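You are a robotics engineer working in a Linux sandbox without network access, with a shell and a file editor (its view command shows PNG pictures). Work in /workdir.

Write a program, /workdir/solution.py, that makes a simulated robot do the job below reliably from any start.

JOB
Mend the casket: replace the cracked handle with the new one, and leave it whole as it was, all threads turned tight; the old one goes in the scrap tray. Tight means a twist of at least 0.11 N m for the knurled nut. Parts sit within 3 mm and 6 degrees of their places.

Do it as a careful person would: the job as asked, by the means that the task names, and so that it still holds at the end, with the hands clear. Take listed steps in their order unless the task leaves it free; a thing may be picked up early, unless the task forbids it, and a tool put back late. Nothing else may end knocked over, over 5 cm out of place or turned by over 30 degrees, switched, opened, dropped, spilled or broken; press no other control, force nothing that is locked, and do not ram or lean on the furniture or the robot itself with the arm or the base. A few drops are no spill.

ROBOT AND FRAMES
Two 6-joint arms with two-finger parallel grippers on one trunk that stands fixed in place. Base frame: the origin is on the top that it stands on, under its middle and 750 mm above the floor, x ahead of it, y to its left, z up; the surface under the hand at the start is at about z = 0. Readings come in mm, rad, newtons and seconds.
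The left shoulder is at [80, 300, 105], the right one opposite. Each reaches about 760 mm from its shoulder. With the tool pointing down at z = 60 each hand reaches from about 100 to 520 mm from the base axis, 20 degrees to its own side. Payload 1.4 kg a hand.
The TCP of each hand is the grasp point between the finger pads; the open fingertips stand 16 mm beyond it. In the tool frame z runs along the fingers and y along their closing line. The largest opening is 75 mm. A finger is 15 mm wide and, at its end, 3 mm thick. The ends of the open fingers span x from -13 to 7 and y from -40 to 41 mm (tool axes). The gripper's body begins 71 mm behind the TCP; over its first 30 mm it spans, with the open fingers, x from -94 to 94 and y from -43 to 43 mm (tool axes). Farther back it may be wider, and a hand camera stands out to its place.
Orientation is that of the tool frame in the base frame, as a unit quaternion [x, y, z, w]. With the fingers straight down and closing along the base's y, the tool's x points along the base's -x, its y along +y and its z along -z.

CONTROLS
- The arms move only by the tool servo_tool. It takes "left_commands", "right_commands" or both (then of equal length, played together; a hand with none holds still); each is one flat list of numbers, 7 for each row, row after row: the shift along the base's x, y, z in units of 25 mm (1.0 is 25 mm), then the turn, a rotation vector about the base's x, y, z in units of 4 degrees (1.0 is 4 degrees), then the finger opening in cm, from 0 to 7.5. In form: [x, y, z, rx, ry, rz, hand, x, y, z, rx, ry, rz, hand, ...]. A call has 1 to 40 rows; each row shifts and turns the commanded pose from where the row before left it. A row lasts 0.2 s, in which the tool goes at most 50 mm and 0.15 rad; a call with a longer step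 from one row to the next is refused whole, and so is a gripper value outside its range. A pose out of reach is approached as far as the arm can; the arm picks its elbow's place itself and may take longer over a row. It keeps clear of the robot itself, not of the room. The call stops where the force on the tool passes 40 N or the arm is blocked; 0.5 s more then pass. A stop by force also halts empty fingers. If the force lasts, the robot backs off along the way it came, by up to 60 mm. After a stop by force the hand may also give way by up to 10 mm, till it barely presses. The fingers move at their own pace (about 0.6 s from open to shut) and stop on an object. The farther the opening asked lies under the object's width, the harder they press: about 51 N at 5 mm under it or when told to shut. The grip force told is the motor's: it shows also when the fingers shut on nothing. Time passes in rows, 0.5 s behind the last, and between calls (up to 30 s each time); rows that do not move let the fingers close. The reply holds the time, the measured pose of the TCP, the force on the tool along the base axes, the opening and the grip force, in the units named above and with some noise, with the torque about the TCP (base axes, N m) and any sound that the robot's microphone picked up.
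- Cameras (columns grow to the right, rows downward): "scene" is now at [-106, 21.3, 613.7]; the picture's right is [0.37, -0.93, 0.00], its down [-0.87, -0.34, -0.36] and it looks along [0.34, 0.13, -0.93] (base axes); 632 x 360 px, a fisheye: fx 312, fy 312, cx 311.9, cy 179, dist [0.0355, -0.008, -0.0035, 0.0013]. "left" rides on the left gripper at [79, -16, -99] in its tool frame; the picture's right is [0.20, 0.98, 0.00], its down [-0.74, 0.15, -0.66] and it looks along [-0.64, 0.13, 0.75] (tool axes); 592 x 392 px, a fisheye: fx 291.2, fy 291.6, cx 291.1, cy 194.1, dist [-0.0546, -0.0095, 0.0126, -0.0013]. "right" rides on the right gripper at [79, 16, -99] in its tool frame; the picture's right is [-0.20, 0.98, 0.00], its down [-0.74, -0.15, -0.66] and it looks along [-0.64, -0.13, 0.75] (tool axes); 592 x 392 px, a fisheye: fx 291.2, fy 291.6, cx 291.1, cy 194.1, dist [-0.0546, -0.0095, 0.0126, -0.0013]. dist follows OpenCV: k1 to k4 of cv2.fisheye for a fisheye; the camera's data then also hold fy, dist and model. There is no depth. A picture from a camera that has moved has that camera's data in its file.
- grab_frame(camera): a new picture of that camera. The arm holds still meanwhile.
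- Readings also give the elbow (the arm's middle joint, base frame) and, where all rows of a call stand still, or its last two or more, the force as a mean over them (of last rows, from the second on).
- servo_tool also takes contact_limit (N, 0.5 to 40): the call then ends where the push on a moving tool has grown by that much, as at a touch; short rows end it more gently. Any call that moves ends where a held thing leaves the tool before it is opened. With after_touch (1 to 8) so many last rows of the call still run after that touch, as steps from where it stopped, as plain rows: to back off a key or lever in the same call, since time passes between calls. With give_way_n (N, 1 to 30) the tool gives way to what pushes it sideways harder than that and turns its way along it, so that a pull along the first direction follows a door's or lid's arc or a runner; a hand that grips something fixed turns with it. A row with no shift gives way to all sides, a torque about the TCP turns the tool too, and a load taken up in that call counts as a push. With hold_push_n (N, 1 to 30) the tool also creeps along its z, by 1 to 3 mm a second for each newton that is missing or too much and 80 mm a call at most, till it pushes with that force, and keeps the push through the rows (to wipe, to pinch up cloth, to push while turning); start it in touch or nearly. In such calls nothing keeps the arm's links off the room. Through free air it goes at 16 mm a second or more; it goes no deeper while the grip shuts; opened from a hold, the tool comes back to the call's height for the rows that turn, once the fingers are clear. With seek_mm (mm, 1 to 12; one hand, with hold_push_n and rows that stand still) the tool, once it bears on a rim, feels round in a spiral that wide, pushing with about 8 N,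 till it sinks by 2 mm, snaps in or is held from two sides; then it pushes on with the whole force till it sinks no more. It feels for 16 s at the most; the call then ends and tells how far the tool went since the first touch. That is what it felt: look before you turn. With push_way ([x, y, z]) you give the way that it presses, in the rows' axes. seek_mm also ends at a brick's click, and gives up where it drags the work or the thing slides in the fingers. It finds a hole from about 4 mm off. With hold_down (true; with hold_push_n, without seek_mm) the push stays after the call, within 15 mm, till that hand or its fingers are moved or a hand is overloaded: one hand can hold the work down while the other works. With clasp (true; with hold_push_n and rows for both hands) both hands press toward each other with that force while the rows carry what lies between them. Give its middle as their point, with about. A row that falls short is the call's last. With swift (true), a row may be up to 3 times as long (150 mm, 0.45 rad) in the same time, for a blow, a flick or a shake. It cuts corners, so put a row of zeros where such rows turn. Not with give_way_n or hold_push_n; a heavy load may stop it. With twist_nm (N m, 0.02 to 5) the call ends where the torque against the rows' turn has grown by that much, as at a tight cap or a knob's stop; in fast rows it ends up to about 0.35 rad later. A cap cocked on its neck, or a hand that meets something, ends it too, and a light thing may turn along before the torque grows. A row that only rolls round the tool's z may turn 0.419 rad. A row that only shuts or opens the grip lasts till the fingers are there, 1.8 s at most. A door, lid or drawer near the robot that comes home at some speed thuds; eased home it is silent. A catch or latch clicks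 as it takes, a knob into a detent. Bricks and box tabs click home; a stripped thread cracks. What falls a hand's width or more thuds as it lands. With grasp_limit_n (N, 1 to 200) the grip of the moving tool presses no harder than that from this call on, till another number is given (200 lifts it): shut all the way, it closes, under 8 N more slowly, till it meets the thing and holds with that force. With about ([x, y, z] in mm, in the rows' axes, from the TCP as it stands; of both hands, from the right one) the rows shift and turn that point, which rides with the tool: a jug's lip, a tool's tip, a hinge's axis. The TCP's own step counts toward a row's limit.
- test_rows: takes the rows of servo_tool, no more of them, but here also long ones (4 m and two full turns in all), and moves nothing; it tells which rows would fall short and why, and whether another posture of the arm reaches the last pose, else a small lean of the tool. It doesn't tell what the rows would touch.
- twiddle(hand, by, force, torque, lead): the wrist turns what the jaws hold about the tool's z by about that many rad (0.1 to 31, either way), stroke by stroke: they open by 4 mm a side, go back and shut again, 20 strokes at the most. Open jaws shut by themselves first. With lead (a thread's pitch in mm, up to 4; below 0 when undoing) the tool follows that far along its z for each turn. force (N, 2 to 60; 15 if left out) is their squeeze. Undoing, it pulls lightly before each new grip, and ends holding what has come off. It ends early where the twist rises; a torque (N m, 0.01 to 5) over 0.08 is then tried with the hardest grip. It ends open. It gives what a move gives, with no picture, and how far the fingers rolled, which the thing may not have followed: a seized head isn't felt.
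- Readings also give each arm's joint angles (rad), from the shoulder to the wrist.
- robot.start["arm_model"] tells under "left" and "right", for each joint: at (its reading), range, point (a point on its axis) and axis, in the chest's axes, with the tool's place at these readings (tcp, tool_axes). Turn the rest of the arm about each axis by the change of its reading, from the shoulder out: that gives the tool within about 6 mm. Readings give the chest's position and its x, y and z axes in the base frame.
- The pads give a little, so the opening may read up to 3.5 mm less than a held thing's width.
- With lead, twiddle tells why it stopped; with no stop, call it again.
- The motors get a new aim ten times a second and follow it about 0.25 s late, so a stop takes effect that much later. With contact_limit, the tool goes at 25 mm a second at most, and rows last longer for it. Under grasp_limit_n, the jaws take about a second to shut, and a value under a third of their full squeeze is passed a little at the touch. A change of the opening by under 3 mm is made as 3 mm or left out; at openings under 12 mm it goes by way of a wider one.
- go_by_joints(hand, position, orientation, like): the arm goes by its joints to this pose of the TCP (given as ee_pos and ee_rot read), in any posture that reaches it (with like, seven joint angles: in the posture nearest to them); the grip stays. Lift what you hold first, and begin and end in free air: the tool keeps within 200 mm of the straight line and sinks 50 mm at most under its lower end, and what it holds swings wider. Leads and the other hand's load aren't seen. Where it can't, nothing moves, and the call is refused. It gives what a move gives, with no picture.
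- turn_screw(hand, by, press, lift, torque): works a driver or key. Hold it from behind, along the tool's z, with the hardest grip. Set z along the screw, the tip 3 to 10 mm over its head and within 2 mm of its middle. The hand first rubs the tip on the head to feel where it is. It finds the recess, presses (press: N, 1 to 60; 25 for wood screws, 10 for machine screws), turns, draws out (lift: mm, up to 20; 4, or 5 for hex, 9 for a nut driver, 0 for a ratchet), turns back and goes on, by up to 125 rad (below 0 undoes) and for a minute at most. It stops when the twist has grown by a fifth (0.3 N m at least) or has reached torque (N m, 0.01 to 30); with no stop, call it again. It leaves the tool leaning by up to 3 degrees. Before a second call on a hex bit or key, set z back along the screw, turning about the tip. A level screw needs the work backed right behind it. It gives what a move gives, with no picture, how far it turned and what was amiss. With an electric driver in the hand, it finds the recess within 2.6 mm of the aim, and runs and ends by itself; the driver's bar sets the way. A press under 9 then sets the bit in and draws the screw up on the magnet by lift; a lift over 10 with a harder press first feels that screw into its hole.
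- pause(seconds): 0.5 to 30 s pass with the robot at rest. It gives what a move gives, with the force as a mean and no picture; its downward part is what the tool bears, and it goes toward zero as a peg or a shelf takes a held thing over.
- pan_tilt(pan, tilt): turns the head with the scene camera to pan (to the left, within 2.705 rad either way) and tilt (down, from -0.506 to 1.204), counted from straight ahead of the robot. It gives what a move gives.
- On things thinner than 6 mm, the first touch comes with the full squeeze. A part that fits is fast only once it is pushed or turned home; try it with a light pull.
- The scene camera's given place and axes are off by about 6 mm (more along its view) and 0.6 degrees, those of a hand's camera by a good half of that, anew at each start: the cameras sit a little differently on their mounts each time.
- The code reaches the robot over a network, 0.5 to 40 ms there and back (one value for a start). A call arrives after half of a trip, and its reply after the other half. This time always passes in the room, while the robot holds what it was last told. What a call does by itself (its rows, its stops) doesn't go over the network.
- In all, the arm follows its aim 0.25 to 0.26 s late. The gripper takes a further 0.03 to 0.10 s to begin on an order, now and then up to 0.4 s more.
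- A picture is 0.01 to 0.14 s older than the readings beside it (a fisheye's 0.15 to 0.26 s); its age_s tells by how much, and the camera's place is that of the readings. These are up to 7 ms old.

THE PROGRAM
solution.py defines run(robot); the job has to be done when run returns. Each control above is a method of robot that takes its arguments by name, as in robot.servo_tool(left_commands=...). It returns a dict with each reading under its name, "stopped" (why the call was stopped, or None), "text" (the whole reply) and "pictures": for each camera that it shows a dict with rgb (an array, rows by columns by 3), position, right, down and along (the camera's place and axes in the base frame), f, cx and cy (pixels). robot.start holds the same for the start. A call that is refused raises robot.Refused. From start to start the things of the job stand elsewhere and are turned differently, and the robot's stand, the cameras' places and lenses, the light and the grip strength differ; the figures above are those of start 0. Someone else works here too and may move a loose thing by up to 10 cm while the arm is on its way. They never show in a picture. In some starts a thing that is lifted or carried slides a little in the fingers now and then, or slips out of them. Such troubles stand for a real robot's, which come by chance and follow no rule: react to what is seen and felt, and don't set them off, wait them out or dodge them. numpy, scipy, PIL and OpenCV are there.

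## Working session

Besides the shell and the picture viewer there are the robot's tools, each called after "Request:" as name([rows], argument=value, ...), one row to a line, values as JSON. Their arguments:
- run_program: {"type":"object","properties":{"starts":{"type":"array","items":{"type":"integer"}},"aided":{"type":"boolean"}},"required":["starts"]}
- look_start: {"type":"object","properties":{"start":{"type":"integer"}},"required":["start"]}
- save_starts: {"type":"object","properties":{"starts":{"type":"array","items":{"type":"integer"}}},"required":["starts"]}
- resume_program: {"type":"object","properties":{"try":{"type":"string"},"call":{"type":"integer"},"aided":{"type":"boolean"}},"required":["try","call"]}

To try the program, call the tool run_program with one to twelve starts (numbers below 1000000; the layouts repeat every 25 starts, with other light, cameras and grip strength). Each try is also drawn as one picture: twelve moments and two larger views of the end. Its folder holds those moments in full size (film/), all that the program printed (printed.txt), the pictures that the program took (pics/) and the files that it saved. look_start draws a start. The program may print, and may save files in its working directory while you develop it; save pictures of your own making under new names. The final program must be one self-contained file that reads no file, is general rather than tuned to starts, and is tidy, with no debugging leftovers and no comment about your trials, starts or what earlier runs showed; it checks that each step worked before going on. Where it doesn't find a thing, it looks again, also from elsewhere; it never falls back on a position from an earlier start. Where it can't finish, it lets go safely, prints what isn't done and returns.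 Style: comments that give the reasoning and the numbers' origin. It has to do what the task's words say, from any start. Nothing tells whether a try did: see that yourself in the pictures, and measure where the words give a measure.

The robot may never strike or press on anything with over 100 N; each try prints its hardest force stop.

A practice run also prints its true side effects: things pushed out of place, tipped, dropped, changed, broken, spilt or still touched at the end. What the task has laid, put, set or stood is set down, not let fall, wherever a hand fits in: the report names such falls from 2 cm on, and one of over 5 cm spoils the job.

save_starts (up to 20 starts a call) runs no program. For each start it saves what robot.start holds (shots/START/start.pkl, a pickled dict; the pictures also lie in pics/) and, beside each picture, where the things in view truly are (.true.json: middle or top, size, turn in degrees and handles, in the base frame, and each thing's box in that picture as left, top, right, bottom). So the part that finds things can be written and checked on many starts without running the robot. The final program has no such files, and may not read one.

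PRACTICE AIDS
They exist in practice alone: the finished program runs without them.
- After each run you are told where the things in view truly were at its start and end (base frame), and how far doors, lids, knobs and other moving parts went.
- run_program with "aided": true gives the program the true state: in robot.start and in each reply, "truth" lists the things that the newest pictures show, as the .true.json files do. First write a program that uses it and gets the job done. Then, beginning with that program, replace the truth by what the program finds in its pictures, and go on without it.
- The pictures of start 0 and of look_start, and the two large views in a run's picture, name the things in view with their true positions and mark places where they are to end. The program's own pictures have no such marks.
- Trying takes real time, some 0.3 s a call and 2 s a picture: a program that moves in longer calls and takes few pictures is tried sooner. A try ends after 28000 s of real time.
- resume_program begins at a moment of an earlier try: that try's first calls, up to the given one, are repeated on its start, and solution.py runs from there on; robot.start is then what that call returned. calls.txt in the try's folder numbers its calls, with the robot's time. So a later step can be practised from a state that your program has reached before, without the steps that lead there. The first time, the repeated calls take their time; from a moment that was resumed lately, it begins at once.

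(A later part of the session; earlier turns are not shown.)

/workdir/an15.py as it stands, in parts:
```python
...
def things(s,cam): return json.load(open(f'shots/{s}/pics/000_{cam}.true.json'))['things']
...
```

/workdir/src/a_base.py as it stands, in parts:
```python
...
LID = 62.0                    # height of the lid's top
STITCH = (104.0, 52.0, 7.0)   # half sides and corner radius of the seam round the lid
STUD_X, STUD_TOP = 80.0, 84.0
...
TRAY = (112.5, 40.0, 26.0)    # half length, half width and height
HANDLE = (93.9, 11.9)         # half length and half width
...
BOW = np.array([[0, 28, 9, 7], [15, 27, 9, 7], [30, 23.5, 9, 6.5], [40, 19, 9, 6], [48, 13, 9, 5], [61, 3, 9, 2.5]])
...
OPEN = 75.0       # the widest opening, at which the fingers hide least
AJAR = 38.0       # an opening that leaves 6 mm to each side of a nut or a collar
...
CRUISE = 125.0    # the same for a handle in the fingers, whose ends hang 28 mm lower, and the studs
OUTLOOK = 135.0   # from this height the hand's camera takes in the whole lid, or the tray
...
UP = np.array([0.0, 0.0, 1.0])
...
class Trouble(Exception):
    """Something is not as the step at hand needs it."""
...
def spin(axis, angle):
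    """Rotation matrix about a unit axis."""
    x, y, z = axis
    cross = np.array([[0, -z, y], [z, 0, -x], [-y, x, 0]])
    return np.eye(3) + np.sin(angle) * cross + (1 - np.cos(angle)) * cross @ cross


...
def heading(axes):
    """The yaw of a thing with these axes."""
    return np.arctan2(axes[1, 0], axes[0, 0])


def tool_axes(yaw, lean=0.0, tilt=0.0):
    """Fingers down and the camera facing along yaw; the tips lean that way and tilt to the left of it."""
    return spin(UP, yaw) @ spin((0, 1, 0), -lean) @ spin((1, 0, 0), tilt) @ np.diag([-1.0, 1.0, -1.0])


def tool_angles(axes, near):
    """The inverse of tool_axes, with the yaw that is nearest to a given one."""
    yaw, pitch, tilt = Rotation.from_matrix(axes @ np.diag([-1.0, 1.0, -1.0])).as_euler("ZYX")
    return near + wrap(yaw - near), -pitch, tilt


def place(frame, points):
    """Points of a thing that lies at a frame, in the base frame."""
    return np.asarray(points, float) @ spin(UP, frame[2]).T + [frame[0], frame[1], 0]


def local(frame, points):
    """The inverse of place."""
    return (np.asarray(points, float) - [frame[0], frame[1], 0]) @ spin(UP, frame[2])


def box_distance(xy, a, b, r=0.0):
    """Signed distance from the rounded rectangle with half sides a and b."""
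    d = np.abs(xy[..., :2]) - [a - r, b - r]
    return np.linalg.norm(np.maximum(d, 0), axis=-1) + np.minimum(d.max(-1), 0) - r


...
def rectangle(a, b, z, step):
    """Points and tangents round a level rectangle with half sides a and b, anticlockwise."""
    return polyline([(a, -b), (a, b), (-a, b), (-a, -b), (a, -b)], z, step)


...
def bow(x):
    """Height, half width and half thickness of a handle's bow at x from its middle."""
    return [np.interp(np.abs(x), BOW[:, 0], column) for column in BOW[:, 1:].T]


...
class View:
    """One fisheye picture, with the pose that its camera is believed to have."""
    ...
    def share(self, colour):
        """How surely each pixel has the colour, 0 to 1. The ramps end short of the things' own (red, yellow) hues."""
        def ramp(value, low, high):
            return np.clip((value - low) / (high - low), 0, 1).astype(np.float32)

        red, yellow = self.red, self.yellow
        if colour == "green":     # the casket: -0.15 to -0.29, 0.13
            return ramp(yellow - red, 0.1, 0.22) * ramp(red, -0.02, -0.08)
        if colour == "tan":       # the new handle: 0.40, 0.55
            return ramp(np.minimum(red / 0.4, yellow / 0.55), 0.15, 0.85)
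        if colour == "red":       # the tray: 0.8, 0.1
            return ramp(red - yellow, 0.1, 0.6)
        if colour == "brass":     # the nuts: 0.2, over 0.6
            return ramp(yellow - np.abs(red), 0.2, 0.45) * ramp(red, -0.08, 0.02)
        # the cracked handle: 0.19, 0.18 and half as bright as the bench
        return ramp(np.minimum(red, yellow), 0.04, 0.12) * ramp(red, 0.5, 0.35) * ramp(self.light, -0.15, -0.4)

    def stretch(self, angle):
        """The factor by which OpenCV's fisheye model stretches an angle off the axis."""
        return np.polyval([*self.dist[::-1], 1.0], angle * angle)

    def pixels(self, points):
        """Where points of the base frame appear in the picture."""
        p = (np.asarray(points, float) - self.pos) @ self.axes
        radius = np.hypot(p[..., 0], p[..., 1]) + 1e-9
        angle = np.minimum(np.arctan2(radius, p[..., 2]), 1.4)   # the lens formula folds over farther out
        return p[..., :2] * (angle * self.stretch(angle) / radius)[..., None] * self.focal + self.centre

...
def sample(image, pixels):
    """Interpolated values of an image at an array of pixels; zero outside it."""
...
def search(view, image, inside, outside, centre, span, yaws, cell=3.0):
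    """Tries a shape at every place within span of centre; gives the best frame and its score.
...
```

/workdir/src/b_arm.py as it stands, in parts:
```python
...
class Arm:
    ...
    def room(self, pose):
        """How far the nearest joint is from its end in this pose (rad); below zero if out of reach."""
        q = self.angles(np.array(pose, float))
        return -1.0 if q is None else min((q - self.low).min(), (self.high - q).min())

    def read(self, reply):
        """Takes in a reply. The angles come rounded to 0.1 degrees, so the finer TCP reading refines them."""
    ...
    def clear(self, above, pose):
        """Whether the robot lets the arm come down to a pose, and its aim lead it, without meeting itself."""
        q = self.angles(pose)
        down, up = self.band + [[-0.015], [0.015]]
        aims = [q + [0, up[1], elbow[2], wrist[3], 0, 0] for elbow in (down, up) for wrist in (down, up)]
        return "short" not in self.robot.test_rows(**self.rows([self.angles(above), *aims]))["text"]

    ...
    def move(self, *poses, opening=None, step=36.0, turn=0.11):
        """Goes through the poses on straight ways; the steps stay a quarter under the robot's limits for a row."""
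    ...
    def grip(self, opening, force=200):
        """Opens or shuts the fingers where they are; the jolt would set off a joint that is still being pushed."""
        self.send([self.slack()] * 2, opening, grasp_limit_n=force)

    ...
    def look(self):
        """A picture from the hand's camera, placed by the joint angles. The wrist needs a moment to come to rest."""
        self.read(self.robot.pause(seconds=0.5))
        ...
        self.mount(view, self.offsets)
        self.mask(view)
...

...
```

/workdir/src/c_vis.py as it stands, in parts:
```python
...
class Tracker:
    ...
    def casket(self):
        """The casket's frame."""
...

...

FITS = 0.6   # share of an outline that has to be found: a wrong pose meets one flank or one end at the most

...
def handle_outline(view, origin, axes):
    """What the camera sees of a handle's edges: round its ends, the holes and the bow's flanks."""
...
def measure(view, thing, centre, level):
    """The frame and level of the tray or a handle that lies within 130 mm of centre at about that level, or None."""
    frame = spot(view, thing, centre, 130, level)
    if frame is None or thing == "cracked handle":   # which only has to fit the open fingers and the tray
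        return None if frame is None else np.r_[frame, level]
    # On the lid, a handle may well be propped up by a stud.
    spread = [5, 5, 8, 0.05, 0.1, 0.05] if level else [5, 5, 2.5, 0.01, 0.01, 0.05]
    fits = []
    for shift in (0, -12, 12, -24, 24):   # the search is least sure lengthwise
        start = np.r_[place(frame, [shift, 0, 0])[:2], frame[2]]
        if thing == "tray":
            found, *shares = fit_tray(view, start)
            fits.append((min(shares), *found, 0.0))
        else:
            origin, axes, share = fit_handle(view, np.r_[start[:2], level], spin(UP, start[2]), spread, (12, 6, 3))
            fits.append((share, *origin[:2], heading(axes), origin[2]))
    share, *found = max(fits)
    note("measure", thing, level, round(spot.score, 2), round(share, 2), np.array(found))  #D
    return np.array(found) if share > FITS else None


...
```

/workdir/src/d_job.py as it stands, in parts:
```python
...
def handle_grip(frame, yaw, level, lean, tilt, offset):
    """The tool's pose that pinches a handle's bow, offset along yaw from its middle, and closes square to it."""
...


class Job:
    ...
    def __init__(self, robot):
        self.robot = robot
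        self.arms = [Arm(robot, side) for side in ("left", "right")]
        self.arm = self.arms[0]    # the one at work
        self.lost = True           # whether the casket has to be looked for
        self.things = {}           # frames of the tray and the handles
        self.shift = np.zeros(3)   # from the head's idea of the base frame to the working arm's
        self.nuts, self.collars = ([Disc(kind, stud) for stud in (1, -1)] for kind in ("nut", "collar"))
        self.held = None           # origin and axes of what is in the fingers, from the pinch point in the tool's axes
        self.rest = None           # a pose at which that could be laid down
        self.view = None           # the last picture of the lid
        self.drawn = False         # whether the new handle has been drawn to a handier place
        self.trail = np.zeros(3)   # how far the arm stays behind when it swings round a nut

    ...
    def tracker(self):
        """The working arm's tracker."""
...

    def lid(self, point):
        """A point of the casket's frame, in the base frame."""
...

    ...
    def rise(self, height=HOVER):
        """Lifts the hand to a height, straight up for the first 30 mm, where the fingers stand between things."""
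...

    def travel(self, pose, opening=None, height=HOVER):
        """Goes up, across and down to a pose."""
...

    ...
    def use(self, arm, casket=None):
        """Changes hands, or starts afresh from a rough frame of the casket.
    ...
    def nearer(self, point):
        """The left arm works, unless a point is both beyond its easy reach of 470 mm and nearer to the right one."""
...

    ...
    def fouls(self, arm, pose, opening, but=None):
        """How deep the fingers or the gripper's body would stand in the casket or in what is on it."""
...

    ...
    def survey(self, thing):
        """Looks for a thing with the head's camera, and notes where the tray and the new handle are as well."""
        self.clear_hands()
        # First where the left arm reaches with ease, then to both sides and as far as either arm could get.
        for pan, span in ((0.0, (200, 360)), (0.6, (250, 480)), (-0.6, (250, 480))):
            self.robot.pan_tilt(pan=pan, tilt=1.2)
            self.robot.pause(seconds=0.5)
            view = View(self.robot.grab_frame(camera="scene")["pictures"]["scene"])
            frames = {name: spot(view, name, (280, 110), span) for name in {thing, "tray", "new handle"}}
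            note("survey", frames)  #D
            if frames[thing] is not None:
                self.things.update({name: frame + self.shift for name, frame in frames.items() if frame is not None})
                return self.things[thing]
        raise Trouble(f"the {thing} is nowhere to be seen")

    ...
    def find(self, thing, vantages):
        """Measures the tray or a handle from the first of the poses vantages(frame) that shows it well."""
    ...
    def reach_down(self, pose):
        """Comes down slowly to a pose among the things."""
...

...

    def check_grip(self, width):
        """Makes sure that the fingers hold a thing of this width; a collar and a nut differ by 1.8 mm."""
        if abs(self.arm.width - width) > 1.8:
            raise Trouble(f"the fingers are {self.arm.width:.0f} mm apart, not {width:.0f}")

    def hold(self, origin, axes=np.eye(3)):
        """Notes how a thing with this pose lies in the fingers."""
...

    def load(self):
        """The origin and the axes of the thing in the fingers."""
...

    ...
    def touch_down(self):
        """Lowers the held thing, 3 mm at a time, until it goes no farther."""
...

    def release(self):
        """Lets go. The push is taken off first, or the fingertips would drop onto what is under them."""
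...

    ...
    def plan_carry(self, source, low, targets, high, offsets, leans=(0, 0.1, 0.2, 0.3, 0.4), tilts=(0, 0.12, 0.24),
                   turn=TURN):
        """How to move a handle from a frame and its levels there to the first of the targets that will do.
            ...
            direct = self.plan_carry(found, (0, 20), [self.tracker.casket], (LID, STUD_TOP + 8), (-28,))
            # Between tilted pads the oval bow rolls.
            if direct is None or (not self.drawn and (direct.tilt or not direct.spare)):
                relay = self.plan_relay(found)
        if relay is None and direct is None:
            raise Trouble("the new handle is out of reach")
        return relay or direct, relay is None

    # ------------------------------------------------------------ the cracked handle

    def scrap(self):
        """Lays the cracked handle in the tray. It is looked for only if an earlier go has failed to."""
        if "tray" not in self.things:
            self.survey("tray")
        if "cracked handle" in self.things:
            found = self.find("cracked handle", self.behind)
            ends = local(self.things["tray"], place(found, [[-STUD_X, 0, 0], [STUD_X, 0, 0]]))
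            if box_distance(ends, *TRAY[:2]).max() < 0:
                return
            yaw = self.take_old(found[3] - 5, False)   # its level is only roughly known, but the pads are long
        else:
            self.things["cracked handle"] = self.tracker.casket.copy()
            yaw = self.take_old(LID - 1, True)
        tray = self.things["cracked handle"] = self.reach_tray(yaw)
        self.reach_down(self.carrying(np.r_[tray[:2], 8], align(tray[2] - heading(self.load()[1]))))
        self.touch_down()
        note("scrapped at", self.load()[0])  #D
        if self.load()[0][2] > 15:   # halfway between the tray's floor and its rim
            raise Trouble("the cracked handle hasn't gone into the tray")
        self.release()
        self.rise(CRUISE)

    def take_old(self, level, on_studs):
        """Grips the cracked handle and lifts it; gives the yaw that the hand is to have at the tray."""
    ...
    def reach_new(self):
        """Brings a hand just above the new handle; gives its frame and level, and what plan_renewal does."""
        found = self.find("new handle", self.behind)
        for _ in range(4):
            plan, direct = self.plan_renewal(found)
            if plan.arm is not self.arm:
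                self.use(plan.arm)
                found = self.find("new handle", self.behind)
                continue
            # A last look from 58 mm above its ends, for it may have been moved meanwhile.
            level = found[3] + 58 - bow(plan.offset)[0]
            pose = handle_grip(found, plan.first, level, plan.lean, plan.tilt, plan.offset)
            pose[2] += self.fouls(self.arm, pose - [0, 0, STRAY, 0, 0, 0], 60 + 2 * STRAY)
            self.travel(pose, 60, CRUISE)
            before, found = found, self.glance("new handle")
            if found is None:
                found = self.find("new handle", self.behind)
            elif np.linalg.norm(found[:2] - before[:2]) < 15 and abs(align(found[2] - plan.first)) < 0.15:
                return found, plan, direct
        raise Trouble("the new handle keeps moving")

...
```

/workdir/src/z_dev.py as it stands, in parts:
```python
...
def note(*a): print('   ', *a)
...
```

```bash
cd /workdir && cat build.sh final.sh && ls src shots && cat src/z_dev.py && cat old/h_fault.py && cat pic.py
```

```text
#!/bin/bash
# usage: build.sh [last step] [resume state file]
cd /workdir; cat src/[a-h]_*.py src/z_dev.py > solution.py
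echo "LAST = ${1:-99}" >> solution.py
if [ -n "$2" ]; then echo "RESUME = '/workdir/$2'" >> solution.py; else echo "RESUME = None" >> solution.py; fi
python3 -m py_compile solution.py && rm -rf __pycache__; date
#!/bin/bash
cd /workdir; cat src/[a-d]_*.py src/y_run.txt | grep -v '#D$' | python3 -c "
import sys,re
s=sys.stdin.read(); s=re.sub(r'\n+(# -{64} )',r'\n\n\n\1',s); sys.stdout.write(s)" > solution.py
python3 -m py_compile solution.py && rm -rf __pycache__; wc -l solution.py; awk 'length>120{print FNR": "length}' solution.py; date
shots:
0
1
10
11
12
13
14
15
16
17
18
19
2
20
21
22
23
24
3
4
5
6
7
8
9

src:
a_base.py
b_arm.py
c_vis.py
d_job.py
y_run.txt
z_dev.py
import pickle, time, traceback, os, sys
np.set_printoptions(precision=2, suppress=True, linewidth=250)
class Logged:
    def __init__(s, robot):
        s._r = robot; s.log = [('start', {}, {k: v for k, v in robot.start.items()})]; s.start = robot.start; s.Refused = robot.Refused
    def __getattr__(s, name):
        f = getattr(s._r, name)
        def g(**kw):
            t = time.time(); r = f(**kw); s.log.append((name, kw, dict(r, real=time.time() - t)))
            if 'heard' in r['text'] or 'sound' in r['text']: print('SOUND', len(s.log) - 1, [l for l in r['text'].split('\n') if 'heard' in l or 'sound' in l])
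            return r
        return g
def note(*a): print('   ', *a)
def report(job, tag, ok):
    a, T = job.arm, job.tracker; tag = tag or [n for n in (sys._getframe(k).f_code.co_name for k in (2, 3)) if n != 'h'][0]
    tr = [t for t in a.reply.get('truth', []) if 'centre' in t]
    c = [t for t in tr if t['name'] == 'green casket']
    s = ''
    if c:
        f = [*c[0]['centre'][:2], T.casket[2] + wrap(2 * (np.radians(c[0]['yaw']) - T.casket[2])) / 2]
        s = f"cask {c[0]['centre']} {c[0]['yaw']} {c[0]['tilt']} " + ' '.join(f"{t['name'].split()[0 if 'handle' in t['name'][4:] else 1][:3]}{local(f, t['centre']).round().astype(int)}{t['yaw']:.0f}/{t['tilt']}" for t in tr if t['name'] in ('knurled nut', 'handle collar', 'cracked handle', 'new handle') and np.linalg.norm(t['centre'][:2] - a.frame()[0][:2]) < 33)
    print(f"{len(job.robot.log) - 1 + job.base} t{a.reply['time_s']:.0f} {tag}", '' if ok is None else (bool(ok), *np.round(T.quality).astype(int).tolist()), 'pinch', local(T.casket, a.frame()[0]).round(1), 'w', a.width, 'F', a.force, 'Mz', a.moment[2], s)
    if ok is not None:
        job.robot.log[-1][2]['meta'] = dict(tag=tag, casket=T.casket.copy(), offsets=a.offsets.copy(), q=a.q.copy(), width=a.width, eye=a.eye, truth=tr, side=a.side, held=job.held)
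def dump(job, k):
    st = dict(k=k, calls=len(job.robot.log) - 1 + job.base, start=job.start0, things=job.things, discs=[d.at for d in job.nuts + job.collars], shift=job.shift,
              arms=[(a.eye, a.offsets, a.aim, a.opening, a.tracker.last, a.drift, a.band, a.tracker.state, a.tracker.cov) for a in job.arms], side=job.arms.index(job.arm))
    pickle.dump(st, open(f'state{k}.pkl', 'wb')); print('== step', k, 'done at call', st['calls'])
def run(robot):
    robot = Logged(robot); first = 0; t0 = time.time(); out = sys.stdout; sys.stdout = open('dev.txt', 'w', buffering=1)
    try:
        if RESUME:
            st = pickle.load(open(RESUME, 'rb')); now = robot.start; robot.start = st['start']
            job = Job(robot); job.things = st['things']; job.shift = st['shift']; job.lost = False
            for d, at in zip(job.nuts + job.collars, st['discs']): d.at = at
            now = robot.pause(seconds=0.5)
            for a, v in zip(job.arms, st['arms']):
                a.eye, a.offsets, a.aim, a.opening, a.tracker.last, a.drift, a.band, a.tracker.state, a.tracker.cov = v; a.read(now)
            job.arm = job.arms[st['side']]; first = st['k'] + 1; job.base = st['calls']
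        else:
            job = Job(robot); job.base = 0
        job.start0 = robot.start
        if 'inject' in globals(): inject(job)
        for k, (name, f, *args) in enumerate([('find', lambda: None)] + job.steps() + [('park', job.clear_hands)]):
            if first <= k <= LAST:
                if not job.attempt(f, *args): print('FAILED', k, name); break
                dump(job, k)
        if 'extra' in globals(): extra(job)
    except Exception: traceback.print_exc(file=sys.stdout)
    pickle.dump(robot.log, open('log.pkl', 'wb'))
    print('real', round(time.time() - t0), 'cpu', round(time.process_time()), 'calls', len(robot.log)); sys.stdout.close(); sys.stdout = out
    lines = open('dev.txt').readlines(); print(''.join([l[:110].rstrip() + '\n' for l in lines if l.startswith(('Trouble', 'FAULT', 'FAILED', 'Traceback'))][:12] + lines[-2:])[-900:])
import os, re
def drop(job):
    print('FAULT drop at', local(job.tracker.casket, job.arm.frame()[0]).round())
    job.arm.send([job.arm.aim], 50); job.arm.send([job.arm.aim], 0)
def inject(job):
    c = [t for t in job.robot.start['truth'] if t['name'] == 'green casket'][0]['centre']
    key = min(LAYOUT, key=lambda k: np.hypot(*(np.array(LAYOUT[k]) - c[:2]))); fault = FAULTS.get(key, ''); print('FAULT', key, fault)
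    done = set(); count = {}
    def once(name, n=1):
        count[name] = count.get(name, 0) + 1
        return name in fault and count[name] == n
    def after(obj, meth, f):
        g = getattr(obj, meth)
        def h(*a, **k):
            r = g(*a, **k); f(*a, **k); return r
        setattr(obj, meth, h)
    def before(obj, meth, f):
        g = getattr(obj, meth)
        def h(*a, **k):
            f(*a, **k); return g(*a, **k)
        setattr(obj, meth, h)
    def carry(disc, target, turn=0):
        if disc.kind == 'nut' and target is disc.shelf and once('A'): drop(job)
        if disc.kind == 'collar' and target is disc.seat and once('B'): drop(job)
        if disc.kind == 'nut' and target is disc.seat and once('L'): drop(job)
    after(job, 'carry', carry)
    def find(thing, v):
        if thing == 'tray' and once('C'): drop(job)
        if thing == 'tray' and once('J'): job.things['tray'] = job.things['tray'] + [70, 60, 0.2]
    before(job, 'find', find)
    def glance(thing):
        if thing == 'tray' and once('D'): drop(job)
    before(job, 'glance', glance)
    def fix(needed=True):
        tag = sys._getframe(2).f_code.co_name
        if tag == 'renew' and once('F'): drop(job)
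        if tag == 'thread' and job.arm.width < 20 and once('G', 4): drop(job)
    before(job, 'fix', fix)
    def aloft(pose, height, arm=None):
        if height == 122 and once('E'): job.arm.move(pose + [0, 0, 25, 0, 0, 0], step=10); drop(job)
    before(job, 'aloft', aloft)
    def collar(disc):
        if once('H'): job.tracker.state[:3] += [55, -45, 0.2]
    before(job, 'remove_collar', collar)
    def fit(disc):
        for name, at in (('I', disc.shelf + [0, -70, -LID]), ('M', disc.shelf * [-0.2, 1, 1])):
            if once(name):
                keep = disc.shelf; job.locate(disc); disc.shelf = at; job.take(disc, *job.stance(disc, [disc.at]))
                job.carry(disc, at); job.arm.move(job.carrying(job.lid(at + 4 * UP)), step=8); job.touch_down(); job.release(); job.rise()
                disc.shelf = keep; disc.at = keep.copy(); print('FAULT moved')
    before(job, 'fit_collar', fit)
    def renew():
        if once('K'):
            job.use(job.arms[1]); found = job.find('new handle', job.behind); target = np.r_[found[:2] + [40, -80], found[2]]
            g = job.plan_renewal; n = []
            def once_plan(f):
                if job.drawn: raise StopIteration
                return Plan(job.arms[1], *[job.grasp_yaws(job.arms[1], f, (0, 8), 0, 0, 0, 0)[0]] * 2, 0, 0, 0, 7, target), False
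            job.plan_renewal = once_plan
            with contextlib.suppress(StopIteration): job.take_new()
            job.plan_renewal = g; job.drawn = False; job.rise(); print('FAULT moved')
    before(job, 'renew', renew)
LAYOUT = {0: [201.0, 122.0], 1: [379.0, 109.0], 2: [312.0, 130.0], 3: [164.0, 38.0], 4: [328.0, 132.0], 5: [275.0, 139.0], 6: [331.0, 113.0], 7: [332.0, 116.0], 8: [317.0, 74.0], 9: [357.0, 20.0], 10: [281.0, 152.0], 11: [378.0, 59.0], 12: [330.0, 68.0], 13: [168.0, 87.0], 14: [360.0, 110.0], 15: [375.0, 125.0], 16: [373.0, 259.0], 17: [226.0, 90.0], 18: [376.0, 132.0], 19: [194.0, 108.0], 20: [231.0, 79.0], 21: [353.0, 72.0], 22: [323.0, 122.0], 23: [326.0, 136.0], 24: [212.0, 105.0]}
FAULTS = {0: 'M', 4: 'F', 6: 'JI', 1: 'K', 9: 'CG', 3: 'AB', 2: 'ED'}
# pic.py cols scale run:call ...   (call = index in log of the grab_frame; crop with run:call:x0,y0,x1,y1)
import sys,cv2,numpy as np,pickle,glob
cols=int(sys.argv[1]); sc=float(sys.argv[2]); logs={}; ims=[]
for a in sys.argv[3:]:
    f=a.split(':'); run=f[0]
    if run not in logs: logs[run]=pickle.load(open(f'runs/{run}/log.pkl','rb'))
    for c in f[1].split(','):
        i=int(c)
        while logs[run][i][0]!='grab_frame': i+=1
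        im=list(logs[run][i][2]['pictures'].values())[0]['rgb'][...,::-1].copy()
        if len(f)>2: x0,y0,x1,y1=map(int,f[2].split(',')); im=im[y0:y1,x0:x1]
        im=cv2.resize(im,None,fx=sc,fy=sc,interpolation=cv2.INTER_CUBIC if sc>1 else cv2.INTER_AREA)
        cv2.putText(im,f'{run[4:]} {i}',(5,18),0,0.55,(0,255,255),1); ims.append(im)
H=max(i.shape[0] for i in ims); W=max(i.shape[1] for i in ims)
ims=[cv2.copyMakeBorder(i,0,H-i.shape[0],0,W-i.shape[1],0) for i in ims]
while len(ims)%cols: ims.append(ims[0]*0)
cv2.imwrite('pics/m1.png',np.vstack([np.hstack(ims[i:i+cols]) for i in range(0,len(ims),cols)]))
```

```bash
cd /workdir && python3 -c "
import cv2,numpy as np
d='runs/034_start306/pics/'
ims=[cv2.imread(d+n+'.png') for n in ('338_scene','341_scene','327_left','334_left')]
ims=[cv2.copyMakeBorder(i,0,392-i.shape[0],0,632-i.shape[1],0) for i in ims]
cv2.imwrite('pics/m1.png',np.vstack([np.hstack(ims[:2]),np.hstack(ims[2:])]))
import glob
ims=[cv2.imread(glob.glob(f'shots/{k}/pics/*scene.png')[0]) for k in (1,3,4,7,9,12,16,19,22)]
ims=[cv2.resize(i,(527,300)) for i in ims]
cv2.imwrite('pics/m2.png',np.vstack([np.hstack(ims[k:k+3]) for k in (0,3,6)]))
"
```

```text
(no output)
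```

View /workdir/pics/m1.png

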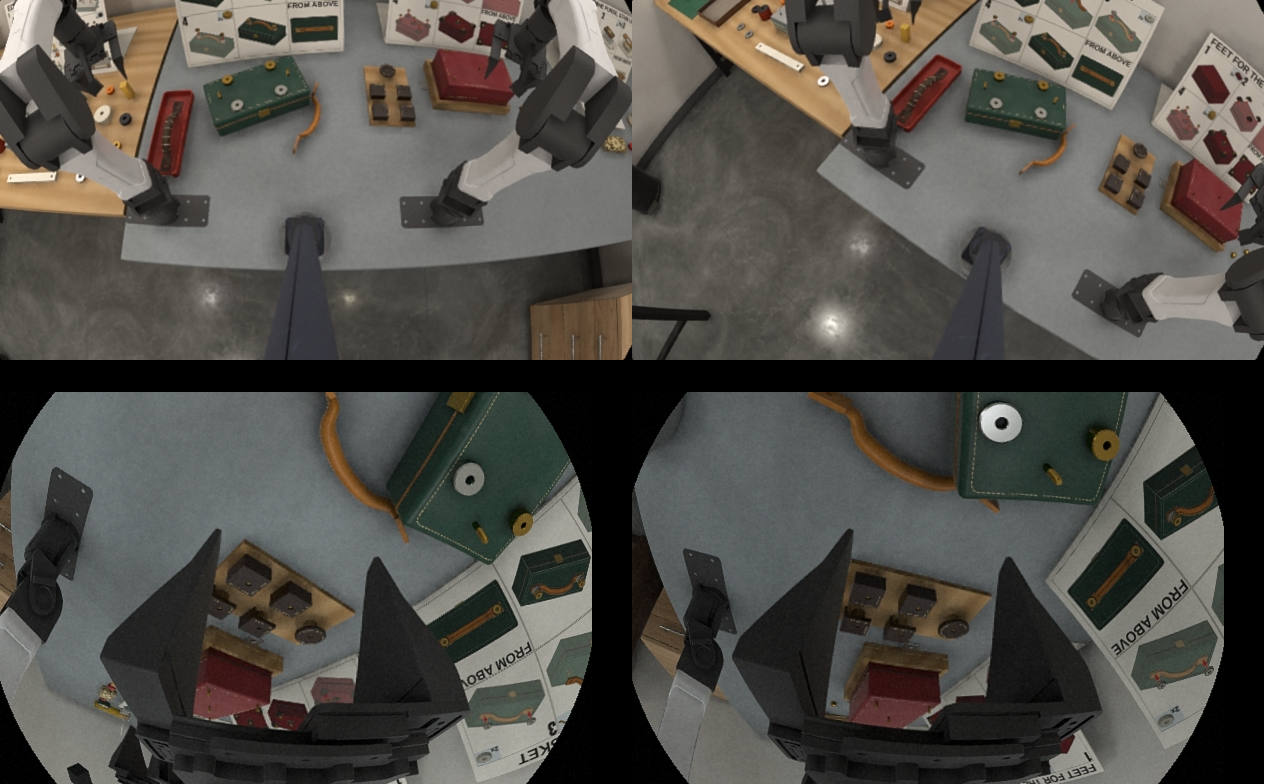

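View /workdir/pics/m2.png

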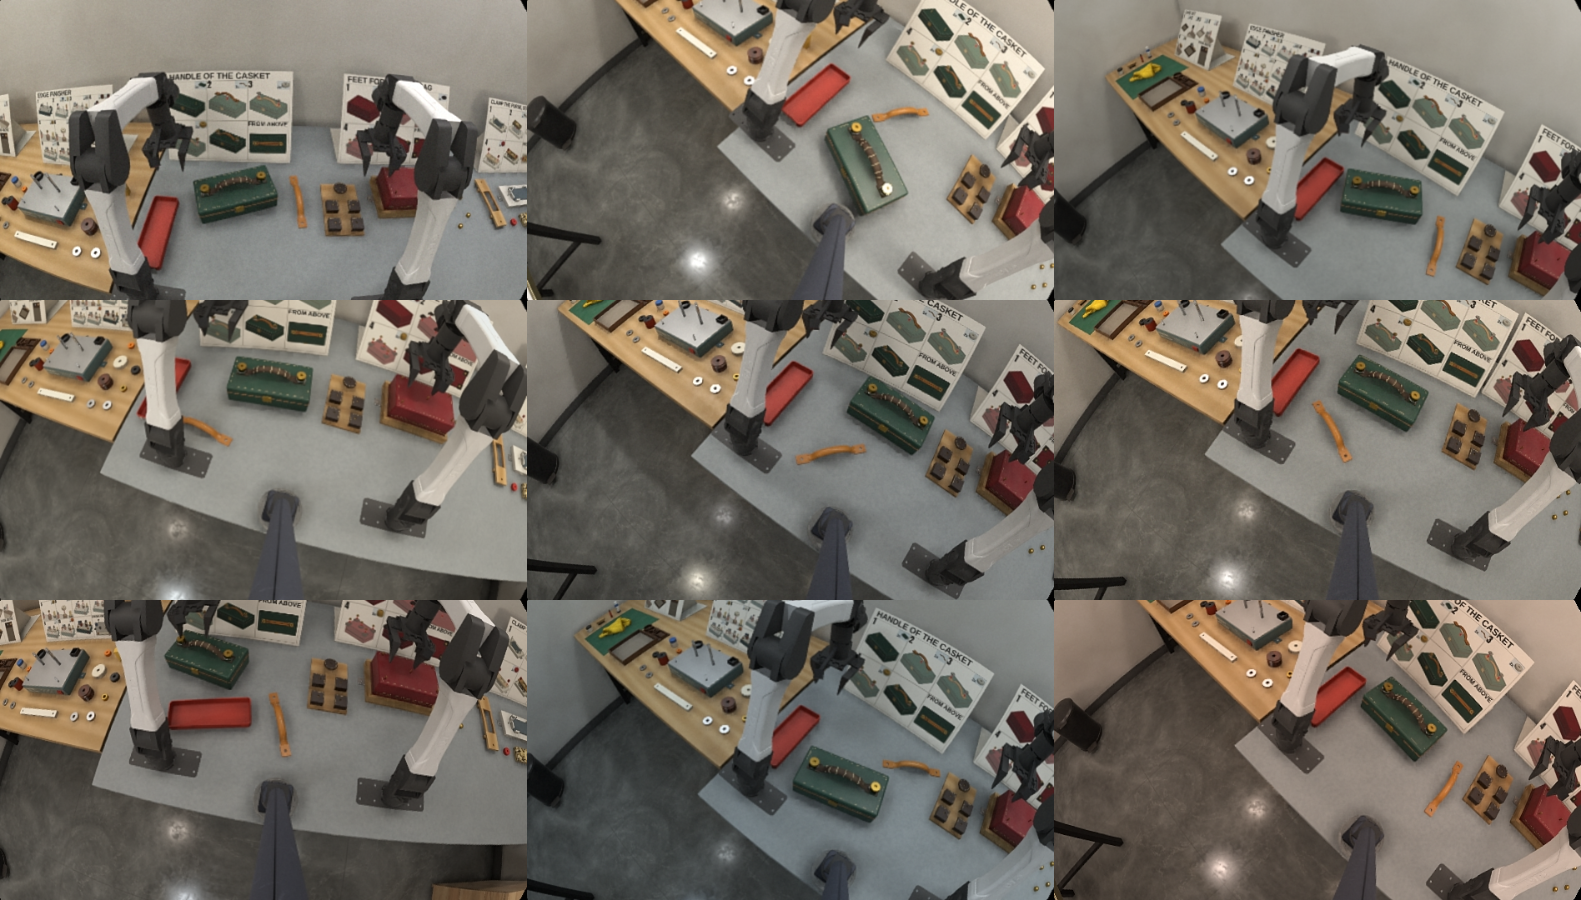

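```bash
cd /workdir && grep -n '#D$' src/*.py | cut -c1-220; grep -n "^# -----\|^def \|^class " src/a_base.py src/c_vis.py | cut -c1-110; ls runs | tail -42 | tr '\n' ' '; ls *.py | tr '\n' ' '; cat an54.py
```

```text
src/b_arm.py:228:            note("nudge", k, error, "drift", drift * 1e3)  #D
src/b_arm.py:260:            note("sink", round(depth, 1), round(went, 1), "lag", round(lag * 1e3), "band", round(band * 1e3))  #D
src/c_vis.py:135:        self.quality = keep.sum(), strays.sum(), surprise, np.sqrt(prior[0, 0])  #D
src/c_vis.py:168:    spot.score = score  #D
src/c_vis.py:241:    note("measure", thing, level, round(spot.score, 2), round(share, 2), np.array(found))  #D
src/c_vis.py:277:    find_discs.score = np.sort(score[tops])[::-1][:5] if tops.any() else score.max()  #D
src/d_job.py:164:            note("survey", frames)  #D
src/d_job.py:174:        report(self, None, found)  #D
src/d_job.py:218:        note("sight", disc.kind, np.array(places[:4]).ravel(), find_discs.score)  #D
src/d_job.py:231:                note("on stud", at)  #D
src/d_job.py:391:                note("error", error, round(turn * STUD_X, 2), holes[:, 2])  #D
src/d_job.py:407:            note("ledge", ledge, "aside", aside[:2], local(self.tracker.casket, holes).ravel())  #D
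src/d_job.py:442:        note("held", self.held[0])  #D
src/d_job.py:485:        note("in hand", found and self.arm.frame()[1].T @ (found[0] - point), find_discs.score)  #D
src/d_job.py:557:        report(self, f"turned {end - start:.2f} {nut.at[2]:.1f} z{first[2]:.1f} {self.trail}", None)  #D
src/d_job.py:687:                    note("plan", side, np.array([first, second, *hold]), target)  #D
src/d_job.py:742:        note("scrapped at", self.load()[0])  #D
src/d_job.py:786:            note("tray close", frame, sides)  #D
src/d_job.py:861:        note("in hand", self.held[0], rotvec(self.held[1] @ np.diag([-1, 1, -1])) * 57.3, round(share, 2), slide)  #D
src/d_job.py:887:        note("seated", share, error.ravel())  #D
src/d_job.py:917:                if not isinstance(trouble, Trouble): traceback.print_exc(file=sys.stdout)  #D
src/a_base.py:49:class Trouble(Exception):
src/a_base.py:53:# ---------------------------------------------------------------- geometry
src/a_base.py:55:def spin(axis, angle):
src/a_base.py:62:def rotvec(matrix):
src/a_base.py:67:def turned(vector):
src/a_base.py:72:def wrap(angle):
src/a_base.py:77:def align(angle):
src/a_base.py:82:def heading(axes):
src/a_base.py:87:def tool_axes(yaw, lean=0.0, tilt=0.0):
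src/a_base.py:92:def tool_angles(axes, near):
src/a_base.py:98:def place(frame, points):
src/a_base.py:103:def local(frame, points):
src/a_base.py:108:def box_distance(xy, a, b, r=0.0):
src/a_base.py:114:def circle(radius, z, count, x=0.0):
src/a_base.py:121:def polyline(corners, z, step):
src/a_base.py:132:def rectangle(a, b, z, step):
src/a_base.py:137:def silhouette(points, tangents, eye):
src/a_base.py:143:def join(*outlines):
src/a_base.py:148:def bow(x):
src/a_base.py:153:# ---------------------------------------------------------------- pictures
src/a_base.py:155:class View:
src/a_base.py:220:def sample(image, pixels):
src/a_base.py:229:def peak(profiles, offsets):
src/a_base.py:238:def robust_fit(residuals, mean, cov, start, scale, rounds=3):
src/a_base.py:252:def search(view, image, inside, outside, centre, span, yaws, cell=3.0):
src/a_base.py:276:def fit_outline(view, image, outline, start, spread, reaches, floor):
src/c_vis.py:1:# ---------------------------------------------------------------- the hand's camera and the fi
src/c_vis.py:12:def find_eye(view, side, reply):
src/c_vis.py:43:# ---------------------------------------------------------------- the lid's stitches
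src/c_vis.py:45:def stitches(view):
src/c_vis.py:67:class Tracker:
src/c_vis.py:139:# ---------------------------------------------------------------- the handles, the tray and 
src/c_vis.py:144:def spot(view, thing, centre, span, level=0.0):
src/c_vis.py:172:def handle_outline(view, origin, axes):
src/c_vis.py:191:def fit_handle(view, origin, axes, spread, reaches, pivot=np.zeros(3)):
src/c_vis.py:211:def fit_tray(view, frame):
src/c_vis.py:224:def measure(view, thing, centre, level):
src/c_vis.py:245:# ---------------------------------------------------------------- the nuts and collars
src/c_vis.py:247:def find_discs(view, disc, guess, span, need):
031_start176 031_start177 031_start178 031_start179 031_start181 031_start184 032_start200 032_start202 032_start207 032_start209 032_start211 032_start212 032_start214 032_start216 032_start218 032_start220 032_start222 032_start224 033_start201 033_start203 033_start204 033_start205 033_start207 033_start210 033_start215 033_start217 033_start222 033_start232 033_start242 033_start257 034_start306 034_start308 034_start313 034_start319 034_start321 034_start323 034_start332 034_start334 034_start336 034_start341 034_start350 034_start367 an1.py an10.py an11.py an12.py an13.py an14.py an15.py an16.py an17.py an18.py an19.py an2.py an20.py an21.py an22.py an23.py an24.py an25.py an26.py an27.py an28.py an29.py an3.py an30.py an31.py an32.py an33.py an34.py an35.py an36.py an37.py an38.py an39.py an4.py an40.py an41.py an42.py an43.py an44.py an45.py an46.py an47.py an48.py an49.py an5.py an50.py an51.py an52.py an53.py an54.py an55.py an56.py an57.py an6.py an7.py an8.py an9.py dev.py kin.py lint.py mont.py pic.py show.py solution.py vis0.py import pickle,sys,numpy as np
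L=pickle.load(open(f'runs/{sys.argv[1]}/log.pkl','rb'))
for i in range(int(sys.argv[2]),int(sys.argv[3])):
    n,kw,r=L[i]
    t=[t for t in r.get('truth',[]) if t['name']==sys.argv[4]]
    if t and n=='grab_frame': print(i,n,t[0].get('centre'),t[0].get('yaw'),t[0].get('tilt'))
```

```bash
cd /workdir && python3 -c "
import pickle,numpy as np,glob
L=pickle.load(open(sorted(glob.glob('runs/033_*'))[0]+'/log.pkl','rb'))
print([ (t) for t in L[0][2]['truth'] if 'handle' in t['name']][:3])
print(L[0][2]['arm_model']['left']['range'], L[0][2]['arm_model']['left']['point'])
"; nproc
```

```text
[{'name': 'new handle', 'centre': [386.0, -76.0, 18.0], 'size': [188.0, 24.0, 35.0], 'yaw': -173.0, 'tilt': 0, 'foot_top_z': [0.0, 35.0]}, {'name': 'handle collar', 'centre': [352.0, 184.0, 71.0], 'size': [27.0, 27.0, 8.0], 'yaw': -70.0, 'tilt': 0, 'foot_top_z': [67.0, 75.0]}, {'name': 'handle collar', 'centre': [408.0, 34.0, 71.0], 'size': [27.0, 27.0, 8.0], 'yaw': -70.0, 'tilt': 0, 'foot_top_z': [67.0, 75.0]}]
[[-2.58309, 3.01942], [-1.53589, 2.05949], [0.0, 0.0], [0.03491, 3.05433], [-1.53589, 1.53589], [0.03491, 3.10669], [-2.05949, 2.05949]] [[60.0, 300.0, -40.9], [80.0, 299.8, 0.0], [80.0, 299.8, 0.0], [190.5, 298.6, 239.8], [442.4, 296.0, 252.3], [481.7, 295.6, 178.2], [442.1, 295.7, 143.0]]
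2
```

```bash
cd /workdir && cat > /tmp/edit1.py <<'EOF'
import re
def sub(path, old, new):
    s = open(path).read()
    assert s.count(old) == 1, (path, s.count(old), old[:60])
    open(path, 'w').write(s.replace(old, new))

sub('src/a_base.py', '''        # the cracked handle: 0.19''', '''        if colour == "grey":      # the bare bench, lit or in shade
            return ramp(np.hypot(red, yellow), 0.14, 0.08) * ramp(np.abs(self.light + 0.1), 0.5, 0.35)
        # the cracked handle: 0.19''')

s = open('src/c_vis.py').read()
a, b = s.index('def spot('), s.index('def handle_outline(')
s = s[:a] + '''def handle_marks(attitude):
    """Points well inside a handle that is pitched and rolled so, and points 8 to 10 mm outside it as seen from above.

    They count from the handle's origin; a stack of attitudes gives stacks of points.
    """
    def beside(x, z, offsets):
        line = np.c_[x, 0 * x, z + 0 * x] @ np.swapaxes(attitude, -1, -2)
        return np.concatenate([line + [0, y, 0] for y in offsets], -2)

    x, beyond = np.r_[-90.0:91:7.5, -90, 90], np.array([-108, -101, 101, 108])
    outside = beside(x, bow(x)[0], (-21, 21)), beside(beyond, 6, (-6, -2, 2, 6))
    return beside(x, bow(x)[0], (-4, 4)), np.concatenate(outside, -2)


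def spot(view, thing, centre, span, level=0.0):
    """Looks for a thing within span of centre; gives its frame, good to some 10 mm, or None.

    Points well inside its outline are to have its colour, and points 8 to 10 mm outside are not. In full view that
    would score 1; less is asked, since parts on the casket and in the tray, shade and the fingers all take some off.
    """
    if thing == "casket":
        need, shapes = 0.45, [(np.vstack([rectangle(*STITCH[:2], LID, 20)[0], rectangle(70, 30, LID, 25)[0]]),
                               np.vstack([rectangle(122, 70, z, 25)[0] for z in (0, LID)]))]
    elif thing == "tray":
        need, shapes = 0.35, [(np.vstack([rectangle(106, 34, TRAY[2], 15)[0], rectangle(80, 10, TRAY[2], 25)[0]]),
                               np.vstack([rectangle(120, 48, z, 20)[0] for z in (0, TRAY[2])]))]
    else:
        # One that has been dropped may lie on either side, or lean on the casket.
        ways = [(0, 0)] if thing == "new handle" else itertools.product((0, 0.35, -0.35), (0, 1.6, -1.6))
        need, shapes = 0.5 if thing == "new handle" else 0.4, []
        for pitch, roll in ways:
            shapes.append(handle_marks(spin((0, 1, 0), pitch) @ spin((1, 0, 0), roll)))
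            for marks in shapes[-1]:   # few heights keep the search quick
                marks[:, 2] = np.round((marks[:, 2] + np.abs(np.sin([pitch, roll])) @ HANDLE) / 6) * 6 + level
    image, yaws = view.evidence(COLOURS[thing]), np.radians(np.arange(0, 180, 4))
    frame, score = max((search(view, image, *shape, np.array(centre, float), span, yaws) for shape in shapes),
                       key=lambda found: found[1])
    spot.score = score  #D
    return frame if score > need else None


def fit_fallen(views, thing, frame):
    """The origin and axes of a handle that lies any way near a frame, and their score as in spot.

    The pictures are to be from different sides. Poses are drawn at random, and then ever closer round the best.
    """
    random, images = np.random.default_rng(0), [view.evidence(COLOURS[thing]) for view in views]
    spread = np.array([20, 20, 25, 0.15, 0.3, 1.5])   # of its origin, yaw, pitch and roll
    poses = np.r_[frame[:2], LID / 2, frame[2], 0, 0] + spread * random.normal(size=(6000, 6))
    for narrowing in np.geomspace(0.4, 0.02, 16):
        yaws = Rotation.from_rotvec(np.outer(poses[:, 3], UP)).as_matrix()
        attitudes = Rotation.from_euler("YX", poses[:, 4:]).as_matrix()
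        inside, outside = (marks @ yaws.transpose(0, 2, 1) + poses[:, None, :3] for marks in handle_marks(attitudes))
        scores = np.mean([sample(image, view.pixels(inside)).mean(1) - sample(image, view.pixels(outside)).mean(1)
                          for view, image in zip(views, images)], 0)
        best = np.argsort(-scores)[:60]
        found = poses[best[0], :3], yaws[best[0]] @ attitudes[best[0]], scores[best[0]]
        poses = np.repeat(poses[best], 25, 0) + narrowing * spread * random.normal(size=(1500, 6))
    return found


''' + s[b:]
s = s.replace('''FITS = 0.6 ''', '''COLOURS = {"casket": "green", "tray": "red", "new handle": "tan", "fallen handle": "tan", "cracked handle": "brown"}
FITS = 0.6 ''')
s = s.replace('''    if frame is None or thing == "cracked handle":   # which only has to fit the open fingers and the tray
''', '''    if frame is None or thing not in ("tray", "new handle"):   # of a dropped handle one picture tells no more
''')
open('src/c_vis.py', 'w').write(s)

sub('src/a_base.py', '''    def stretch(self, angle):''', '''    def evidence(self, colour):
        """How far each pixel speaks for the colour; what is hidden speaks neither for nor against it."""
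        return (self.share(colour) - 0.35) * self.clear

    def stretch(self, angle):''')

sub('src/d_job.py', '''            view = View(self.robot.grab_frame(camera="scene")["pictures"]["scene"])
            frames = {name: spot(view, name, (280, 110), span) for name in {thing, "tray", "new handle"}}
''', '''            self.scene = View(self.robot.grab_frame(camera="scene")["pictures"]["scene"])
            frames = {name: spot(self.scene, name, (280, 110), span) for name in {thing, "tray", "new handle"}}
''')
sub('src/d_job.py', '''        self.drawn = False ''', '''        self.scene = None          # the head's last picture
        self.drawn = False ''')

sub('src/d_job.py', '''    # ------------------------------------------------------------ the cracked handle
''', '''    # ------------------------------------------------------------ a handle that has been dropped

    def inspect(self, thing):
        """The origin and axes of a handle that may lie any way, from pictures that are taken on three sides of it."""
        self.use(self.nearer(self.find(thing, self.behind)))
        frame, views = self.things[thing], []
        for turn in (0, 1.3, -1.3):
            yaw = self.arm.bearing(frame) + turn
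            with contextlib.suppress(Trouble):   # two sides will do
                self.travel(np.r_[place((*frame[:2], yaw), [-50, 0, OUTLOOK]), yaw, 0, 0], OPEN, CRUISE)
                views.append(self.arm.look())
        origin, axes, score = fit_fallen(views, thing, frame) if len(views) > 1 else (None, None, 0)
        note("FALLEN", thing, len(views), round(score, 2), origin, origin is not None and Rotation.from_matrix(axes).as_euler("ZYX", degrees=True), [t for t in self.arm.reply.get("truth", []) if t["name"] in ("new handle", "cracked handle")])  #D
        self.robot.log[-1][2]["fallen"] = dict(thing=thing, frame=frame.copy(), views=views, casket=self.tracker.casket.copy(), found=(origin, axes, score))  #D
        if score < 0.4:
            raise Trouble(f"the {thing} can't be made out")
        return origin, axes

    def clearing(self, axes):
        """A pose with the tool's axes turned about the vertical, where the head sees bare bench under all it needs."""
        arm, angles = self.arm, np.array(tool_angles(axes, 0))
        self.survey("casket")
        # The handle with room for fingers round it, and behind it the hand as far as it is lower than the lid.
        under = np.mgrid[-120:121:10, -45:161:10, 0:1].reshape(3, -1).T * [1, -np.sign(angles[2]), 1]
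        bare, options = self.scene.share("grey"), []
        for radius, bearing, turn in itertools.product(range(200, 441, 40), *np.arange(-1.8, 1.81, 0.2) * [[1], [1]]):
            frame = np.r_[place((*arm.points[0, :2], bearing), [radius, 0, 0])[:2], bearing + turn]
            share = sample(bare, self.scene.pixels(place(frame, under) - self.shift)).mean()
            options.append((1 - share + 1e-4 * abs(radius - 300), *frame))
        for cost, *frame in sorted(options)[:100]:
            pose = np.r_[frame[:2], BOW[0, 1], angles + [frame[2], 0, 0]]
            above = pose + [0, 0, CRUISE, 0, 0, 0]
            if min(arm.room(pose), arm.room(above)) > 0.1 and not self.fouls(arm, pose, OPEN) and arm.clear(above, pose):
                note("clearing", round(cost, 3), pose)  #D
                return pose
        raise Trouble("there is no room to stand a handle up")

    def stand_up(self, thing):
        """Picks up a handle that lies on its side or leans on something, and stands it on the bench; gives its frame."""
        origin, axes = self.inspect(thing)
        crown = origin + BOW[0, 1] * axes[:, 2]
        # Its crown is gripped like that of an upright handle in the same place; it is 14 by 18 mm thick.
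        frame, level = np.r_[crown[:2], heading(axes)], max(crown[2] - 2, 8) - BOW[0, 1]
        plan = self.plan_carry(frame, (level, level + 30), [frame], (level, level + 30), (0,), tilts=(0,))
        if plan is None:
            raise Trouble(f"the {thing} is out of reach")
        shift = self.shift
        self.use(plan.arm)
        pose = handle_grip(frame + self.shift - shift, plan.first, level, plan.lean, 0, 0)
        self.travel(pose + [0, 0, 35, 0, 0, 0], AJAR, CRUISE)
        self.reach_down(pose)
        self.arm.grip(0)
        self.check_grip(15, 5)
        self.hold(origin + self.shift - shift, axes)
        self.rest, height = pose, CRUISE + HANDLE[0] * abs(axes[2, 0])
        self.rise(height)
        # It rights itself once it is within 0.66 rad of upright; tilted by 1.2, the gripper's body just clears the bench.
        yaw, _, roll = Rotation.from_matrix(axes).as_euler("ZYX")
        roll *= np.sign(np.cos(plan.first - yaw))
        goal = self.clearing(spin((1, 0, 0), -np.clip(roll, -1.2, 1.2)) @ tool_axes(0, plan.lean))
        self.travel(np.r_[goal[:2], height, goal[3], 0, 0], height=height)
        self.travel(goal + [0, 0, height - CRUISE + 12, 0, 0, 0], height=height)
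        self.touch_down()
        frame = np.r_[self.arm.frame()[0][:2], heading(self.load()[1])]
        note("stood", self.arm.pose(), self.arm.width)  #D
        self.release()
        # One finger is now under the bow, so they are drawn out lengthwise.
        self.arm.move(self.arm.pose() - np.r_[45 * self.arm.frame()[1][:, 2], 0, 0, 0], step=10)
        self.rise(CRUISE)
        return frame

    # ------------------------------------------------------------ the cracked handle
''')
sub('src/d_job.py', '''            found = self.find("cracked handle", self.behind)
            ends = local(self.things["tray"], place(found, [[-STUD_X, 0, 0], [STUD_X, 0, 0]]))
            if box_distance(ends, *TRAY[:2]).max() < 0:
                return
            yaw = self.take_old(found[3] - 5, False)   # its level is only roughly known, but the pads are long
''', '''            origin, axes = self.inspect("cracked handle")
            ends = local(self.things["tray"], origin + np.outer([-HANDLE[0], HANDLE[0]], axes[:, 0]))
            if box_distance(ends, *TRAY[:2]).max() < 0 and ends[:, 2].max() < TRAY[2] - 4:
                return
            frame, level = np.r_[origin[:2], heading(axes)], origin[2]
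            if axes[2, 2] < 0.9 or abs(axes[2, 0]) > 0.12:
                frame, level = self.stand_up("cracked handle"), 0
            self.things["cracked handle"] = frame
            yaw = self.take_old(level - 2, False)
''')
sub('src/d_job.py', '''        found = self.find("new handle", self.behind)
        for _ in range(4):
            plan, direct''', '''        try:
            found = self.find("new handle", self.behind)
        except Trouble:
            self.things["new handle"] = self.stand_up("fallen handle")
            found = self.find("new handle", self.behind)
        for _ in range(4):
            plan, direct''')
sub('src/d_job.py', '''    def check_grip(self, width):''', '''    def check_grip(self, width, within=1.8):''')
sub('src/d_job.py', '''abs(self.arm.width - width) > 1.8:''', '''abs(self.arm.width - width) > within:''')
EOF
python3 /tmp/edit1.py && ./build.sh && cat > an58.py <<'EOF'
import json,cv2,time,numpy as np,solution as S
S.note=print
def load(n):
    d='runs/034_start306/pics/'+n; p=json.load(open(d+'.json')); p['rgb']=cv2.imread(d+'.png')[...,::-1].copy(); return S.View(p)
for n in ('338_scene','341_scene'):
    v=load(n); t=time.time()
    for th in ('fallen handle','new handle','cracked handle'):
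        print(n,th,S.spot(v,th,(280,110),(200,360)),round(S.spot.score,2),round(time.time()-t,1))
v=load('338_scene'); cv2.imwrite('pics/m1.png',np.hstack([v.rgb[...,::-1],cv2.cvtColor(v.share('grey')*255,cv2.COLOR_GRAY2BGR)]))
vs=[load(n) for n in ('327_left','330_left','334_left','338_scene')]
t=time.time(); o,a,s=S.fit_fallen(vs,'fallen handle',np.array([279,-15,-0.5])); print(o,S.Rotation.from_matrix(a).as_euler('ZYX',degrees=True),s,time.time()-t)
EOF
python3 an58.py
```

```text
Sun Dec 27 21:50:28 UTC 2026
338_scene fallen handle [256.    20.     2.86] 0.58 1.6
338_scene new handle None 0.41 1.7
338_scene cracked handle [250. 338.   0.] 0.95 3.1
341_scene fallen handle [247.    20.     2.86] 0.58 1.4
341_scene new handle None 0.4 1.6
341_scene cracked handle [238. 332.   0.] 0.89 3.1
[304.28   3.56 -20.41] [-9.98 28.34 25.4 ] 0.65645653 1.6524899005889893[ WARN:0@6.977] global loadsave.cpp:1063 imwrite_ Unsupported depth image for selected encoder is fallbacked to CV_8U.
```

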